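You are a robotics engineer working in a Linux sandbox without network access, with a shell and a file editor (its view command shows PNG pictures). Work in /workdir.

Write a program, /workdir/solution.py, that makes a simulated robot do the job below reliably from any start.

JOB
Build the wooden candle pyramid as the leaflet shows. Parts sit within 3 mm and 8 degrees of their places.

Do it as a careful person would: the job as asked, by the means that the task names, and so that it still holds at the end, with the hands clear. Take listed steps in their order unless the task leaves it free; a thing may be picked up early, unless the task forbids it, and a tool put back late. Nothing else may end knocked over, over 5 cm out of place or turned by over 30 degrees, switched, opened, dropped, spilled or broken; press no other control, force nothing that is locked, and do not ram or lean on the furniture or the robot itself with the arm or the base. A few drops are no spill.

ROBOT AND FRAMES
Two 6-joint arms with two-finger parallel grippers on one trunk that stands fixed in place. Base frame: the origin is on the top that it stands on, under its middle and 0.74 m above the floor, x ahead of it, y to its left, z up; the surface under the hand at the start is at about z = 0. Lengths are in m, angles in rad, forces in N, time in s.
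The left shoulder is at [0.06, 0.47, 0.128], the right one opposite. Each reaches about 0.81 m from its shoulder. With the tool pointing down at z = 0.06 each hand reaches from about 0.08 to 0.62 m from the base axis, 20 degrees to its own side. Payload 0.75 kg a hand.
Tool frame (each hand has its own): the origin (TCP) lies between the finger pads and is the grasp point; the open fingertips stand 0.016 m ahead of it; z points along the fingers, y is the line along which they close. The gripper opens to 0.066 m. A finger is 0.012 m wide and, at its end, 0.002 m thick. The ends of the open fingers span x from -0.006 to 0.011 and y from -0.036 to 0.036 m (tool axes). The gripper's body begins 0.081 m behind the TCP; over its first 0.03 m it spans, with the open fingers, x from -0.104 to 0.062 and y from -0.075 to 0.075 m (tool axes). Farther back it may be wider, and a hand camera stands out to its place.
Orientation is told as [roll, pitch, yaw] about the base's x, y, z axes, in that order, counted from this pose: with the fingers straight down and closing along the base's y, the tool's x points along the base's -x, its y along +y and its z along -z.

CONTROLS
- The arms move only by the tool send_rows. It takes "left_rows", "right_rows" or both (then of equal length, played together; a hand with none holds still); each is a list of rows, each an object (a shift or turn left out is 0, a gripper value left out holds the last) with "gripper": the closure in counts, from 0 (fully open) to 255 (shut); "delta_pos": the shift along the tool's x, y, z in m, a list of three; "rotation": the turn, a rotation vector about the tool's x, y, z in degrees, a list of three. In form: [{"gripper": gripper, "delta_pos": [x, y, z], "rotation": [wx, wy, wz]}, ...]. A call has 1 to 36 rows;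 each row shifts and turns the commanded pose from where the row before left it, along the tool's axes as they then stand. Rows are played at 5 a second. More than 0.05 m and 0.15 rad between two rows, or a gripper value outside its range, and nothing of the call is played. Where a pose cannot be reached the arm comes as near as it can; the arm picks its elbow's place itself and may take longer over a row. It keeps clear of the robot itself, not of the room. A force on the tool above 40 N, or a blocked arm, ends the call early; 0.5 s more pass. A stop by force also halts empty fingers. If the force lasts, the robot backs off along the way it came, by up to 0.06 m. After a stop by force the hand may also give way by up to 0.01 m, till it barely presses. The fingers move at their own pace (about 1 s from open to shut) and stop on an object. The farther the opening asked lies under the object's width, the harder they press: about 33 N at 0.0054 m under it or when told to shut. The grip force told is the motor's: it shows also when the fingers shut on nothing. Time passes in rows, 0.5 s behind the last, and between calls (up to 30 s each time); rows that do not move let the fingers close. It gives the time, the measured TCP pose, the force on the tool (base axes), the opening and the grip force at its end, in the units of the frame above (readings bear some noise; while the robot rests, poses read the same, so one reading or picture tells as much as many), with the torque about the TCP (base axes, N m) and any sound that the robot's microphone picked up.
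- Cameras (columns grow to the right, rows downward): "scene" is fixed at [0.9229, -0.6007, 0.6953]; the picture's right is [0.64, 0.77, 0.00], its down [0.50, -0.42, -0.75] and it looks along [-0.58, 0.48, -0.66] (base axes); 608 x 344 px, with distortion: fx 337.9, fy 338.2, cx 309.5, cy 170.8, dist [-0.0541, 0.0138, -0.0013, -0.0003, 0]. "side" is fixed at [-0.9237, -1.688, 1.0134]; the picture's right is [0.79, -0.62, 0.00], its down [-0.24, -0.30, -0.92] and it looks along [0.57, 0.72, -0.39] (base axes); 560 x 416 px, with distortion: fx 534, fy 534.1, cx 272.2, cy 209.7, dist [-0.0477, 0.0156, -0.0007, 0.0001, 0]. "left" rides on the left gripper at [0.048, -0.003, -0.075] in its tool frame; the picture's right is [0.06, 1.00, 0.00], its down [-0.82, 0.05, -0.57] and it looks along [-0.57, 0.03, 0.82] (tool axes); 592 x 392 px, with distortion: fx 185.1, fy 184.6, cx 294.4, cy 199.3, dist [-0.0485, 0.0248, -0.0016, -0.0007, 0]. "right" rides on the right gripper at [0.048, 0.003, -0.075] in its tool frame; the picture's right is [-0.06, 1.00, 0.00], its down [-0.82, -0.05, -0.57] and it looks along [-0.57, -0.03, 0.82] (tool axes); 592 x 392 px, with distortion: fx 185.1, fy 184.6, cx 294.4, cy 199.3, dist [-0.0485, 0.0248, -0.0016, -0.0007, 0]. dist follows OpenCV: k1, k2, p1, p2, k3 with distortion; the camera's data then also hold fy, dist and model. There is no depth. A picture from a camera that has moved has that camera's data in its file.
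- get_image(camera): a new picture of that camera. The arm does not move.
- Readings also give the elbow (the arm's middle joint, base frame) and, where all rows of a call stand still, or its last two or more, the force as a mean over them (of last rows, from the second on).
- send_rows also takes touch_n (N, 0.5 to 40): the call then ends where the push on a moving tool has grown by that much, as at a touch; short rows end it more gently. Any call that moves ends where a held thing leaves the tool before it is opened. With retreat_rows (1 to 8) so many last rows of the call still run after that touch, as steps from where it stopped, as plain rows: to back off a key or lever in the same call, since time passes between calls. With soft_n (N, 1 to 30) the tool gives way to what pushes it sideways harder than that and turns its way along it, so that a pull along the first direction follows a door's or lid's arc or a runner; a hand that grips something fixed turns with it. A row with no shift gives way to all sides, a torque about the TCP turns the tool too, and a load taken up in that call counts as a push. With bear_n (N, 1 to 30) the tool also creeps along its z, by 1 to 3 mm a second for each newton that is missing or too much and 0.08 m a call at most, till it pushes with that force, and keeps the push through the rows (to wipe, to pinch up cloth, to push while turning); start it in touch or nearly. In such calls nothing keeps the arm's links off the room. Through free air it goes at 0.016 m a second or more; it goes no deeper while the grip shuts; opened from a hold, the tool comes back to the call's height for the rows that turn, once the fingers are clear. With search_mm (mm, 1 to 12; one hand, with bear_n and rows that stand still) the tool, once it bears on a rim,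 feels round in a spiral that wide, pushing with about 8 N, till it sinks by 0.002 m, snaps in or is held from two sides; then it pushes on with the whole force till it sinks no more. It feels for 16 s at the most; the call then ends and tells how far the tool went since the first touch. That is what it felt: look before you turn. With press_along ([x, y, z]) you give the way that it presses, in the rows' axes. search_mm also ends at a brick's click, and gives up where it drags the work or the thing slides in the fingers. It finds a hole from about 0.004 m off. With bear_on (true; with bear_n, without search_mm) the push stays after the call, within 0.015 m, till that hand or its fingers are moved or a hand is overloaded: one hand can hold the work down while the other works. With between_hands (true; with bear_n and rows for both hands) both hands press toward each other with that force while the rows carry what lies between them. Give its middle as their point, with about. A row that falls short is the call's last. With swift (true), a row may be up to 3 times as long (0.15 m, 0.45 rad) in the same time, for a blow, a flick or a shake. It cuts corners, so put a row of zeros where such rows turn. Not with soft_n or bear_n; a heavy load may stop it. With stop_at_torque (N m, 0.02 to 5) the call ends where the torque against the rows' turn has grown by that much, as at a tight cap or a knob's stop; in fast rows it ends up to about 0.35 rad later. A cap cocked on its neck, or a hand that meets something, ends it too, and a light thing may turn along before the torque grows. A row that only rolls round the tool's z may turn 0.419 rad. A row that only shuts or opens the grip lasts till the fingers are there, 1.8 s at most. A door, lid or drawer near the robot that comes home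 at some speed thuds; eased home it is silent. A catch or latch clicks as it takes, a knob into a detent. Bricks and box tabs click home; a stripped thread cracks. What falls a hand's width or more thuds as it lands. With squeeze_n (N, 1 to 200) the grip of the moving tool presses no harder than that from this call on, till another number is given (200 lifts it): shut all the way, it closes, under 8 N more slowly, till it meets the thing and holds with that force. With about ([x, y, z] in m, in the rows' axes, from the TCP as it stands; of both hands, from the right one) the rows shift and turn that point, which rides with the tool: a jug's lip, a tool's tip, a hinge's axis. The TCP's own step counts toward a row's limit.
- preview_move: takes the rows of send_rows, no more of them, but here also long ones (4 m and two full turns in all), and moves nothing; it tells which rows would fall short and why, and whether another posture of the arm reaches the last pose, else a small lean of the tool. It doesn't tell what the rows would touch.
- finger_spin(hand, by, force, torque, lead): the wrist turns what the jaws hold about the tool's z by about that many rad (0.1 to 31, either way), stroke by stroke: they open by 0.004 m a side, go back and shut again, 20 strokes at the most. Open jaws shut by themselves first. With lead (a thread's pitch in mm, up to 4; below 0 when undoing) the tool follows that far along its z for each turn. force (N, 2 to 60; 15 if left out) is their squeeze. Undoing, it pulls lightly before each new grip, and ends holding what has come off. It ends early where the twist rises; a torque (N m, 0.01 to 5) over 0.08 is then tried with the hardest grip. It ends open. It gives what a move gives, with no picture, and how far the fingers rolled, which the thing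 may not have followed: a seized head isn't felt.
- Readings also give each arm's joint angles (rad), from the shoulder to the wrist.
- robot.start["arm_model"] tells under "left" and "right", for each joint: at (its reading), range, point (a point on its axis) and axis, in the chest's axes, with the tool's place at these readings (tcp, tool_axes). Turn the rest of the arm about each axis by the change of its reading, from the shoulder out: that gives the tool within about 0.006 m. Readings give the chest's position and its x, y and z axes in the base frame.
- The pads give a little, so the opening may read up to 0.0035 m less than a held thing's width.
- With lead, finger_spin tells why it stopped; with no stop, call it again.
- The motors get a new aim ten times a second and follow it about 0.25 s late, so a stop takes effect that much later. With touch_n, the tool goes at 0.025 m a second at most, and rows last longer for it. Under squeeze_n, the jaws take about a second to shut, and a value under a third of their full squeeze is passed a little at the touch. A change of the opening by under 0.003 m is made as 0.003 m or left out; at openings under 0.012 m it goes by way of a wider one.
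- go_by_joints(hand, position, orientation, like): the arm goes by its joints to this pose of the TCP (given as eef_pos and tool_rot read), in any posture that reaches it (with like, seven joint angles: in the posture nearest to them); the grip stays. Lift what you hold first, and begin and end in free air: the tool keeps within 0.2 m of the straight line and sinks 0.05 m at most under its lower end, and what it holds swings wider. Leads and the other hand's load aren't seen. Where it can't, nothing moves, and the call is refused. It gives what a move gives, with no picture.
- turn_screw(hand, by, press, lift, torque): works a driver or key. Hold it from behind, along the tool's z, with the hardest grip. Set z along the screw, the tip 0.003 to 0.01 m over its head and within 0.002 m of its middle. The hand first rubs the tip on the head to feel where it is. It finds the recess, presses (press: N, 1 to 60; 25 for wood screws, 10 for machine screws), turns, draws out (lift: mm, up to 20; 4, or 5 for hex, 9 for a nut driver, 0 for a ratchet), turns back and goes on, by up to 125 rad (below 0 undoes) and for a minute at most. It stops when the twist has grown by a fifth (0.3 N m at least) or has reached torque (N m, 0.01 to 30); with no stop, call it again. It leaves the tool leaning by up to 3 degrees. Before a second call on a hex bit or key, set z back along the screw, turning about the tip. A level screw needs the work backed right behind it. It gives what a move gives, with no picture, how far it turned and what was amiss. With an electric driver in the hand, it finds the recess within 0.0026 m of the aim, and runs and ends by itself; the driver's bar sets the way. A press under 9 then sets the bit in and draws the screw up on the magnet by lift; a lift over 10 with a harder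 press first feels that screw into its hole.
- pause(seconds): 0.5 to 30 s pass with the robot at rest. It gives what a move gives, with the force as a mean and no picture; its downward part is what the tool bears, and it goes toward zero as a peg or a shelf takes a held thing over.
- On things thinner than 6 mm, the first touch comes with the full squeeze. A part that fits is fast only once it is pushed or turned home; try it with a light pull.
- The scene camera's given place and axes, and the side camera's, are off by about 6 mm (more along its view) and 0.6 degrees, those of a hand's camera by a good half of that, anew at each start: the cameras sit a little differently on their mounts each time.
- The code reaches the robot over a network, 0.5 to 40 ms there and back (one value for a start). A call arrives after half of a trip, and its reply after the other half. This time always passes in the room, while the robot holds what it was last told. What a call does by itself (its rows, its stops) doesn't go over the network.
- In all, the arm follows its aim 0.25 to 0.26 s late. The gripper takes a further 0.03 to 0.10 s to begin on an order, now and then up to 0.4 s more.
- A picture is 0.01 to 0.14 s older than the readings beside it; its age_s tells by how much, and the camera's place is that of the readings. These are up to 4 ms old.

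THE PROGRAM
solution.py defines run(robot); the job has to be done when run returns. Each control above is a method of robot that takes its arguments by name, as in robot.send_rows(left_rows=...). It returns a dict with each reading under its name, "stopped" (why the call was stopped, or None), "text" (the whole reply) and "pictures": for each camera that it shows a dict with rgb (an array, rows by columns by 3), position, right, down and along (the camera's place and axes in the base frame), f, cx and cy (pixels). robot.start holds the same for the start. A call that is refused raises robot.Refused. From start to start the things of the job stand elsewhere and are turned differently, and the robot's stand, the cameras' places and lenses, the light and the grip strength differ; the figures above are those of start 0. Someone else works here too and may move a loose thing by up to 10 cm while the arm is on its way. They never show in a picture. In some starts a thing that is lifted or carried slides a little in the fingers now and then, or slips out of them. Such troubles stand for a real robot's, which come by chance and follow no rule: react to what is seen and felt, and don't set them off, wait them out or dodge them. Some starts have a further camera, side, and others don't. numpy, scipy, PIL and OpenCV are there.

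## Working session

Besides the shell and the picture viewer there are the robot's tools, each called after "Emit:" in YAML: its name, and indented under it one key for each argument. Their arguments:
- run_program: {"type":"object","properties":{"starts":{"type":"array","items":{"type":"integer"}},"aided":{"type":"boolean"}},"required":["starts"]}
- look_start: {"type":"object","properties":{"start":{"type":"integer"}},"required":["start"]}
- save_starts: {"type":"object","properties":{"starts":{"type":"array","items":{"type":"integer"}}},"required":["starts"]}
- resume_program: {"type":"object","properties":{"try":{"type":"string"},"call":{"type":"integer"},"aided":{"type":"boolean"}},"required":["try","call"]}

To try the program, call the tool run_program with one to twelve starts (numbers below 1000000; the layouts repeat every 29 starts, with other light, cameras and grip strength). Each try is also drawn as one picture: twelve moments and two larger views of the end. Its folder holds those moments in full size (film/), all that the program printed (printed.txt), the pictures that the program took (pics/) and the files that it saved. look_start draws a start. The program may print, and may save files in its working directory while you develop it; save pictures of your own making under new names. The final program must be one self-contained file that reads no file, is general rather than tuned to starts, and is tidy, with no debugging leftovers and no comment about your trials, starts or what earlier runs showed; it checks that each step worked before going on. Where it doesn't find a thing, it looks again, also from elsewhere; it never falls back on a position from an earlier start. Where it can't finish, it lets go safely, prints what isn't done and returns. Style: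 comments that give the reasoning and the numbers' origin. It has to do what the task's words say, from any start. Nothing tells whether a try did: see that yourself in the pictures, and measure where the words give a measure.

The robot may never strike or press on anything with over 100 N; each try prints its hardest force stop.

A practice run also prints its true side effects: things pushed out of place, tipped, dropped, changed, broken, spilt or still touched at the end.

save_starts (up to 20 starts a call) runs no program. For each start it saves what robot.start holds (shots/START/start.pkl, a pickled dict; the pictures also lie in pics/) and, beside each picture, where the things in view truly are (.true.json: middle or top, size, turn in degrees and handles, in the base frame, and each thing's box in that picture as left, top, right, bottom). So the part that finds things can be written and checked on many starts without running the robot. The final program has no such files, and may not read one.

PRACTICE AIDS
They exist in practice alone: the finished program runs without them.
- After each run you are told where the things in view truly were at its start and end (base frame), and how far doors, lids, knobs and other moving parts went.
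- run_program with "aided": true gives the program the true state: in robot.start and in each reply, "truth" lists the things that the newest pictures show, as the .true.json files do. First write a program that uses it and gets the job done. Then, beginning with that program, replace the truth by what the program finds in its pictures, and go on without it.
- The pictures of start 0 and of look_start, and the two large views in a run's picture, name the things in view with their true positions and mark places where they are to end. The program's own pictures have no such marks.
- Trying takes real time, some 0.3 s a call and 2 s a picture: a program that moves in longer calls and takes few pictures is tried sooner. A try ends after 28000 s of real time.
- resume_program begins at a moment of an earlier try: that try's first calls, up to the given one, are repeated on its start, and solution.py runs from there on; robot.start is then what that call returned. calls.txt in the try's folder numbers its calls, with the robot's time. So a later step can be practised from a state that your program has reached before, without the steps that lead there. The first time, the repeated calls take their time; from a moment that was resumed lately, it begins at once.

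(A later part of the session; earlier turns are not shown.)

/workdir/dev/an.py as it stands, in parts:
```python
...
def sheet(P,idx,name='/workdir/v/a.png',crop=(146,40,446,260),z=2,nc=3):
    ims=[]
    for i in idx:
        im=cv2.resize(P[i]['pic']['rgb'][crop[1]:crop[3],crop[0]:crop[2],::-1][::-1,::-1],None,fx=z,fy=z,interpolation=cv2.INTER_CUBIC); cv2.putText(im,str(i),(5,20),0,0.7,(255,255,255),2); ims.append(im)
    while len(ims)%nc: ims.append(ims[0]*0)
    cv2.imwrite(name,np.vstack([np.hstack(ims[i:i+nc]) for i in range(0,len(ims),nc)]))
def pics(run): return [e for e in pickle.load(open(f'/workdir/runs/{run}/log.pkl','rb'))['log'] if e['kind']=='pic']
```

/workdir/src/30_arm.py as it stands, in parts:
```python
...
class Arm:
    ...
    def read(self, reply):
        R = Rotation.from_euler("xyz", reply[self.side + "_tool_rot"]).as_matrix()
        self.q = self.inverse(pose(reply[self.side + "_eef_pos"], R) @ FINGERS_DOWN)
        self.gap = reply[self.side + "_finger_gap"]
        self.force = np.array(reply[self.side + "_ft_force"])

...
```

```bash
cd /workdir && cat dev/load.py dev/dbg.py dev/x5.py lay.py; cat dev/pmodels.py; cat dev/an.py
```

```text
import glob,pickle,time,sys
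for _f in sorted(glob.glob('/workdir/src/*.py')): exec(compile(open(_f).read(),_f,'exec'))
exec(open('/workdir/dev/dbg.py').read())
np.set_printoptions(precision=2,suppress=True,linewidth=200)
class Fake:
    def __init__(s,start): s.start=start
def shot(s): return Fake(pickle.load(open(f'/workdir/shots/{s}/start.pkl','rb')))
def draw(view,bodies=None,z=2,crop=(146,40,446,260),text=''):
    im=cv2.resize(np.clip(view.image,0,255).astype(np.uint8)[:,:,::-1],None,fx=z,fy=z,interpolation=cv2.INTER_CUBIC)
    bodies=list(view.bodies if bodies is None else bodies)
    if bodies:
        for e in view.edges(bodies):
            for u in e[1]: cv2.circle(im,tuple(np.round(((u+.5)*z-.5)*4).astype(int)),3 if z<3 else 4,(255,0,0),-1,cv2.LINE_AA,2)
    if crop: im=im[int(crop[1]*z):int(crop[3]*z),int(crop[0]*z):int(crop[2]*z)]
    im=im[::-1,::-1].copy(); cv2.putText(im,str(text),(4,16),0,0.5,(0,0,0),3); cv2.putText(im,str(text),(4,16),0,0.5,(255,255,255),1); return im
def tile(ims,nc=3,name='/workdir/v/a.png'):
    ims=list(ims); h=max(i.shape[0] for i in ims); w=max(i.shape[1] for i in ims)
    ims=[np.pad(i,((0,h-i.shape[0]),(0,w-i.shape[1]),(0,0))) for i in ims]
    while len(ims)%nc: ims.append(ims[0]*0)
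    cv2.imwrite(name,np.vstack([np.hstack(ims[i:i+nc]) for i in range(0,len(ims),nc)]))
import pickle
def run(robot):
    rng=np.random.default_rng(1); LOG=[]
    A=Arm(robot,'left'); A.sync(); g=1
    def path(q1,n,hold=1,relax=True):
        q0=A.q; t=np.arange(1,n+1)/n; Q=q0+t[:,None]*(q1-q0); w=np.clip((q1-q0)/0.0015,-1,1)
        aims=list(A.order(Q,w))+[A.order(q1,w)]*hold+([A.order(q1,0)] if relax else [])
        A.send(np.array(aims))
    def err(q): return change(A.tool(q)@inv(pose(R=A.tool(q)[:3,:3])),A.tool(A.q)@inv(pose(R=A.tool(q)[:3,:3])))*1e3
    path(A.joints(pose([0.33,0.15,0.25])@FINGERS_DOWN),12)
    for k in range(12):
        while True:
            p=np.array([rng.uniform(0.22,0.42),g*rng.uniform(0.0,0.2),rng.uniform(0.21,0.24)]); h=np.arctan2(p[1]-0.47*g,p[0]-0.06)
            Hh=pose(p)@turn(2,h+rng.uniform(-0.7,0.7))@turn(1,-rng.uniform(0.3,0.7))@FINGERS_DOWN; q=A.joints(Hh)
            if np.isfinite(q).all(): break
        A.trim=np.zeros(6); path(q,16); LOG.append((k,'go',err(q),A.q-q))
        gain=(0,0.5,1)[k%3]; relax=k%6<3
        for j in range(6):
            A.trim=A.trim+gain*(q-A.q)*np.array([1,.5,.7,1,1,1]); path(q,1,1,relax); LOG.append((k,f'settle{gain}{relax}',err(q),A.q-q))
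        for n in(2,8,4):
            q0=A.q; q2=A.joints(shift(z=-0.008)@A.hand()); path(q2,n,1,relax); LOG.append((k,f'down{n}',err(q2),A.q-q2))
            q2=A.joints(shift(z=0.008)@A.hand()); path(q2,n,1,relax); LOG.append((k,f'up{n}',err(q2),A.q-q2))
    pickle.dump(LOG,open('log.pkl','wb'))
import json,glob,sys
def truth(s):
    T={}
    for f in glob.glob(f'shots/{s}/pics/*.true.json'):
        for t in json.load(open(f))['things']:
            T[(t['name'],tuple(t['centre']))]=t
    return sorted(T.values(),key=lambda t:t['name'])
if __name__=='__main__':
  for s in range(0,31):
    print('--',s, end=' ')
    for t in truth(s):
        n=t['name'].split()[-1][:4]
        print(f"{n}({t['centre'][0]*1000:.0f},{t['centre'][1]*1000:.0f}" + (f",z{t['centre'][2]*1000:.0f},y{t['yaw']:.0f},t{t['tilt']}" if n=='vane' else f",y{t['yaw']:.0f}" if n in('base','turn','yoke','star') else '')+')',end=' ') if n not in('cand',) else None
    print()
# parametric shapes for offline measuring (mm)
def ring(r,n,a0=0): return [(r*np.cos(a0+2*np.pi*k/n),r*np.sin(a0+2*np.pi*k/n)) for k in range(n)]
def prism(poly,z0,z1): return [(x,y,z) for z in(z0,z1) for x,y in poly]
def rect(x0,x1,y0,y1): return [(x0,y0),(x1,y0),(x1,y1),(x0,y1)]
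def turned(V,a): return np.array(V)@rz(a).T
def tube(ro,ri,z0,z1,zb): return [(ro,z0),(ro,z1),(ri,z1),(ri,zb),(0,zb)]
def marks(poly,z): return [(x,y,z) for x,y in poly]
class PS(dict): __getattr__=dict.__getitem__
PAR={
'base':PS(R=103,R0=100,Rt=99,z1=4,z2=13,h=14,sr=70,so=13,si=8.4,sh=26,cr=85,do=15.5,dh=16,co=10.5,ci=7.4,ch=26,pr=2.5,ph=22),
'turntable':PS(R=46,z0=4,h=12,rr=31,ro=12,ri=9,rh=16,hx=4.2,H=150),
'rack':PS(w=52,l=82,h=8,ro=13,ri=9,rh=16,co=12.5,ci=8.5,ch=16),
'pillar':PS(r0=7.5,z0=14,r1=6,z1=18,r2=8,z2=24,r3=6.5,z3=32,r4=8,z4=60,r5=7.5,z5=80,r6=6.5,z6=95,r7=8,z7=102,z8=110,tr=4,H=122),
'candle':PS(r=7,z0=60,r1=5,z1=66,H=70,r2=1.5),
'tree':PS(r0=8,z0=8,r1=12,z1=11,r2=7.5,z2=22,r3=10,z3=23,r4=5.5,z4=33,r5=7.5,z5=34,H=52),
'snowman':PS(r0=8.5,z0=8,r1=8,z1=9,r2=10.5,z2=13,r3=11.5,z3=19,r4=10.5,z4=25,r5=6.5,z5=31,r6=8,z6=36,r7=7,z7=42,r8=8.5,z8=44,r9=5,H=52),
'bell':PS(r0=8.5,z0=8,r1=12,z1=9,r2=11.5,z2=12,r3=9.5,z3=20,r4=9,z4=34,r5=7,z5=39,r6=3,z6=42,r7=3.5,z7=45,H=48),
'yoke':PS(R=22,H=14,h=12,w=11,L=82,hr=70,r=4.6,rc=5),
'hub':PS(R=31,z0=14,h=40,br=8.5,bi=4.3,H=48,s0=16,s1=26.5,sw=2.7),
'vane':PS(px=4.5,py=2.2,pz=16,x0=-4.5,x1=34,w=3,h=12,b0=27,bw0=7,b1=77,bw1=19,b2=85.5,bw2=10,bt=1.2,tw=-38,bz=6),
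'rail':PS(x0=-11,x1=37,L=140,h=26,px0=-14,px1=37,ph=8,pL=140,sx=5.3,sy=2.8),
'holder':PS(R=22,h=4,ro=8.5,ri=4.5,H=12),
'star':PS(sr=3.6,cz=30,R=16,r=7.5,t=3),
'finger':PS(ax=10,bx=-1,tz=15.5,ey=6,ex=21,ez=-40,fx=-17,fy=7,fz=-60,oy=21,ty=2,ty0=0),
}
def build(n,p,counts=None):
    L,Hs=[],[]; O=(0,0)
    if n=='base':
        L=[(O,[(0,0),(p.R0,0),(p.R,p.z1),(p.R,p.z2),(p.Rt,p.h),(0,p.h)]),(O,[(p.pr,p.h),(p.pr,p.ph),(0,p.ph)])]
        L+=[(c,tube(p.so,p.si,p.h,p.sh,p.h+.1)) for c in ring(p.sr,3)]
        L+=[(c,[(p.do,p.h),(p.do,p.dh)]+tube(p.co,p.ci,p.dh,p.ch,p.dh)) for c in ring(p.cr,3,np.pi/3)]
    if n=='turntable':
        L=[(O,[(0,p.z0),(p.R,p.z0),(p.R,p.h),(0,p.h)])]+[(c,tube(p.ro,p.ri,p.h,p.rh,p.h+.1)) for c in ring(p.rr,3)]
        Hs=[prism(ring(p.hx,6,HEX),p.h,p.H)]
    if n=='rack':
        Hs=[prism(rect(-p.w,p.w,-p.l,p.l),0,p.h)]
        L=[((30,y),tube(p.ro,p.ri,p.h,p.rh,p.h+.1)) for y in(-60,0,60)]+[((-30,y),tube(p.co,p.ci,p.h,p.ch,p.h+.1)) for y in(-60,0,60)]
    if n=='pillar': L=[(O,[(0,0),(p.r0,0)]+[(p[f'r{i}'],p[f'z{i}']) for i in range(8)]+[(p.r7,p.z8),(p.tr,p.z8),(p.tr,p.H),(0,p.H)])]
    if n=='candle': L=[(O,[(0,0),(p.r,0),(p.r,p.z0),(p.r1,p.z1),(p.r2,p.H),(0,p.H)])]
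    if n=='tree': L=[(O,[(0,0),(p.r0,0)]+[(p[f'r{i}'],p[f'z{i}']) for i in range(6)]+[(0,p.H)])]
    if n=='snowman': L=[(O,[(0,0),(p.r0,0)]+[(p[f'r{i}'],p[f'z{i}']) for i in range(8)]+[(p.r8,p.z7),(p.r8,p.z8),(p.r9,p.z8),(p.r9,p.H),(0,p.H)])]
    if n=='bell': L=[(O,[(0,0),(p.r0,0)]+[(p[f'r{i}'],p[f'z{i}']) for i in range(8)]+[(0,p.H)])]
    if n=='yoke':
        L=[(O,[(0,0),(p.R,0),(p.R,p.H),(p.rc,p.H),(p.rc,p.H-.01)])]+[(c,[(p.r+.01,p.h+.01),(p.r,p.h+.01),(p.r,p.h)]) for c in ring(p.hr,3)]
        Hs=[turned(prism(rect(10,p.L,-p.w,p.w),0,p.h),k*2*np.pi/3) for k in range(3)]
    if n=='hub':
        L=[(O,[(0,p.z0),(p.R,p.z0),(p.R,p.h),(0,p.h)]),(O,tube(p.br,p.bi,p.h,p.H,p.h))]
        Hs=[turned(prism(rect(p.s0,p.s1,-p.sw,p.sw),p.h-8,p.h+.03),k*np.pi/3) for k in range(6)]
    if n=='vane':
        B=np.array(prism([(p.b0,-p.bw0),(p.b1,-p.bw1),(p.b2,-p.bw2),(p.b2,p.bw2),(p.b1,p.bw1),(p.b0,p.bw0)],-p.bt,p.bt))@rx(np.radians(p.tw)).T+[0,0,p.bz]
        Hs=[prism(rect(-p.px,p.px,-p.py,p.py),-p.pz,1),prism(rect(p.x0,p.x1,-p.w,p.w),0,p.h),B]
    if n=='rail':
        Hs=[prism(rect(p.x0,p.x1,-p.L,p.L),1,p.h),prism(rect(p.px0,p.px1,-p.pL,p.pL),0,p.ph)]+[prism(rect(-p.sx,p.sx,y-p.sy,y+p.sy),p.h-8,p.h+.03) for y in range(-125,126,50)]
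    if n=='holder': L=[(O,[(0,0),(p.R,0),(p.R,p.h)]+tube(p.ro,p.ri,p.h,p.H,p.h))]
    if n=='star':
        L=[(O,[(0,0),(p.sr,0),(p.sr,p.cz-p.r),(0,p.cz-p.r)])]
        for k in range(5):
            a=np.pi/2+k*2*np.pi/5; K=[(0,0)]+[(r*np.cos(a+d),r*np.sin(a+d)) for r,d in((p.r,-np.pi/5),(p.R,0),(p.r,np.pi/5))]
            Hs.append([(x,y,z+p.cz) for y in(-p.t,p.t) for x,z in K])
    if n in('finger','finger2'):
        V=np.array([(p.ax,p.ty0,p.tz),(p.bx,p.ty0,p.tz),(p.ex,p.ey,p.ez),(p.fx,p.fy,p.fz),(p.ex,p.oy,p.ez),(p.fx,p.oy+8,p.fz)])
        Hs=[V*[1,1 if n=='finger' else -1,1]]
    return Shape(L,Hs,counts=counts)
HEX=0.0
import sys,pickle; sys.path.insert(0,'/workdir/dev')
exec(open('/workdir/dev/kin.py').read()); exec(open('/workdir/dev/xlib.py').read())
np.set_printoptions(precision=1,suppress=True,linewidth=200)
def qm(e):
    sd=e['side']; return ik(sd,np.array(e['rep'][sd+'_eef_pos']),rpy2R(e['rep'][sd+'_tool_rot']))
def sheet(P,idx,name='/workdir/v/a.png',crop=(146,40,446,260),z=2,nc=3):
    ims=[]
    for i in idx:
        im=cv2.resize(P[i]['pic']['rgb'][crop[1]:crop[3],crop[0]:crop[2],::-1][::-1,::-1],None,fx=z,fy=z,interpolation=cv2.INTER_CUBIC); cv2.putText(im,str(i),(5,20),0,0.7,(255,255,255),2); ims.append(im)
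    while len(ims)%nc: ims.append(ims[0]*0)
    cv2.imwrite(name,np.vstack([np.hstack(ims[i:i+nc]) for i in range(0,len(ims),nc)]))
def pics(run): return [e for e in pickle.load(open(f'/workdir/runs/{run}/log.pkl','rb'))['log'] if e['kind']=='pic']
```

View /workdir/start0/pics/000_scene.png

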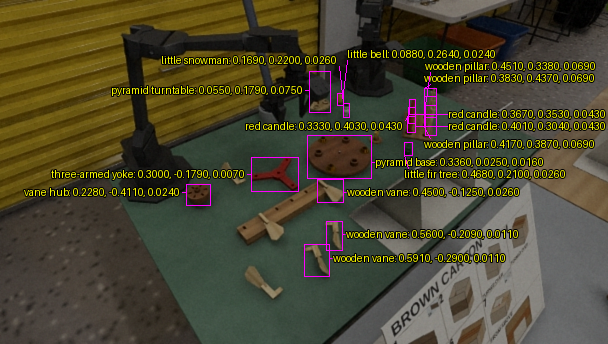

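```bash
cd /workdir && ls runs runs/* | head -80; ls v | head -100; cat shots/0/pics/000_scene.true.json 2>/dev/null | head -50; ls shots/0 shots/0/pics
```

```text
runs:
002_start1
004_start0
005_start0
005_start17
005_start29
005_start8
006_start17
006_start8
007_start10
007_start17
008_start17
009_start0
009_start17
009_start8
010_start0

runs/002_start1:
pics

runs/004_start0:
calls.txt
film
film.png
log.pkl
pics
printed.txt
solution.py

runs/005_start0:
calls.txt
film
film.png
log.pkl
pics
printed.txt
solution.py

runs/005_start17:
calls.txt
film
film.png
log.pkl
pics
printed.txt
solution.py

runs/005_start29:
calls.txt
film
film.png
log.pkl
pics
printed.txt
solution.py

runs/005_start8:
calls.txt
film
film.png
log.pkl
pics
printed.txt
solution.py

runs/006_start17:
calls.txt
film
film.png
pics
printed.txt
solution.py

runs/006_start8:
calls.txt
film
film.png
pics
printed.txt
solution.py
a.png
b.png
r0.png
r1.png
r2.png
r3.png
s0_left.png
s0_right.png
s0_scene.png
s0_side.png
scenes0.png
scenes12.png
scenes18.png
scenes6.png
{"time_s": 0.0, "things": [{"name": "pyramid base", "centre": [0.336, 0.025, 0.016], "size": [0.206, 0.206, 0.031], "yaw": -92.0, "tilt": 0, "foot_top_z": [0.0, 0.031], "box": [307, 135, 371, 178]}, {"name": "wooden pillar", "centre": [0.383, 0.437, 0.069], "size": [0.016, 0.016, 0.122], "yaw": -55.0, "tilt": 0, "foot_top_z": [0.008, 0.13], "box": [424, 88, 436, 117]}, {"name": "red candle", "centre": [0.333, 0.403, 0.043], "size": [0.014, 0.014, 0.07], "yaw": -55.0, "tilt": 0, "foot_top_z": [0.008, 0.078], "box": [409, 99, 415, 114]}, {"name": "wooden pillar", "centre": [0.417, 0.387, 0.069], "size": [0.016, 0.016, 0.122], "yaw": -55.0, "tilt": 0, "foot_top_z": [0.008, 0.13], "box": [424, 96, 436, 126]}, {"name": "red candle", "centre": [0.367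, 0.353, 0.043], "size": [0.014, 0.014, 0.07], "yaw": -55.0, "tilt": 0, "foot_top_z": [0.008, 0.078], "box": [408, 107, 415, 123]}, {"name": "wooden pillar", "centre": [0.451, 0.338, 0.069], "size": [0.016, 0.016, 0.122], "yaw": -55.0, "tilt": 0, "foot_top_z": [0.008, 0.13], "box": [425, 105, 436, 135]}, {"name": "red candle", "centre": [0.401, 0.304, 0.043], "size": [0.014, 0.014, 0.07], "yaw": -55.0, "tilt": 0, "foot_top_z": [0.008, 0.078], "box": [407, 116, 415, 132]}, {"name": "pyramid turntable", "centre": [0.055, 0.179, 0.075], "size": [0.092, 0.092, 0.15], "yaw": -84.0, "tilt": 0, "foot_top_z": [0.0, 0.15], "box": [309, 71, 330, 112]}, {"name": "little fir tree", "centre": [0.468, 0.21, 0.026], "size": [0.024, 0.024, 0.052], "yaw": 101.0, "tilt": 0, "foot_top_z": [0.0, 0.052], "box": [404, 142, 412, 155]}, {"name": "little snowman", "centre": [0.169, 0.22, 0.026], "size": [0.023, 0.023, 0.052], "yaw": -24.0, "tilt": 0, "foot_top_z": [0.0, 0.052], "box": [343, 103, 349, 117]}, {"name": "little bell", "centre": [0.088, 0.264, 0.024], "size": [0.024, 0.024, 0.048], "yaw": 156.0, "tilt": 0, "foot_top_z": [0.0, 0.048], "box": [337, 93, 343, 105]}, {"name": "three-armed yoke", "centre": [0.3, -0.179, 0.007], "size": [0.151, 0.131, 0.014], "yaw": -89.0, "tilt": 0, "foot_top_z": [0.0, 0.014], "box": [251, 157, 298, 191]}, {"name": "vane hub", "centre": [0.228, -0.411, 0.024], "size": [0.062, 0.062, 0.048], "yaw": -108.0, "tilt": 0, "foot_top_z": [0.0, 0.048], "box": [186, 184, 210, 205]}, {"name": "wooden vane", "centre": [0.45, -0.125, 0.026], "size": [0.09, 0.036, 0.036], "yaw": 0.0, "tilt": 0, "foot_top_z": [0.008, 0.045], "box": [317, 179, 343, 202]}, {"name": "wooden vane", "centre": [0.56, -0.209, 0.011], "size": [0.09, 0.036, 0.036], "yaw": -40.0, "tilt": 85, "foot_top_z":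 [-0.016, 0.038], "box": [326, 221, 342, 250]}, {"name": "wooden vane", "centre": [0.591, -0.29, 0.011], "size": [0.09, 0.036, 0.036], "yaw": -24.0, "tilt": 85, "foot_top_z": [-0.016, 0.038], "box": [304, 244, 329, 276]}]}shots/0:
pics
start.pkl

shots/0/pics:
000_left.json
000_left.png
000_left.true.json
000_right.json
000_right.png
000_right.true.json
000_scene.json
000_scene.png
000_scene.true.json
000_side.json
000_side.png
000_side.true.json
```

```bash
cd /workdir && cat > /tmp/s1.py <<'E'
exec(open('/workdir/dev/an.py').read())
P=pics('007_start17'); print(len(P))
sheet(P,[66,68,70,72,74,76,78,80,82],'/workdir/v/a.png')
P=pics('008_start17'); print(len(P))
sheet(P,[9,12,14,18,20,22,25,26,27],'/workdir/v/b.png')
E
python3 /tmp/s1.py; ls runs/005_start0/pics | head -30
```

```text
85
29
000_left.json
000_left.png
000_right.json
000_right.png
000_scene.json
000_scene.png
000_side.json
000_side.png
005_left.json
005_left.png
007_left.json
007_left.png
009_left.json
009_left.png
011_left.json
011_left.png
013_left.json
013_left.png
016_left.json
016_left.png
018_left.json
018_left.png
020_left.json
020_left.png
022_left.json
022_left.png
025_left.json
025_left.png
027_left.json
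027_left.png
```

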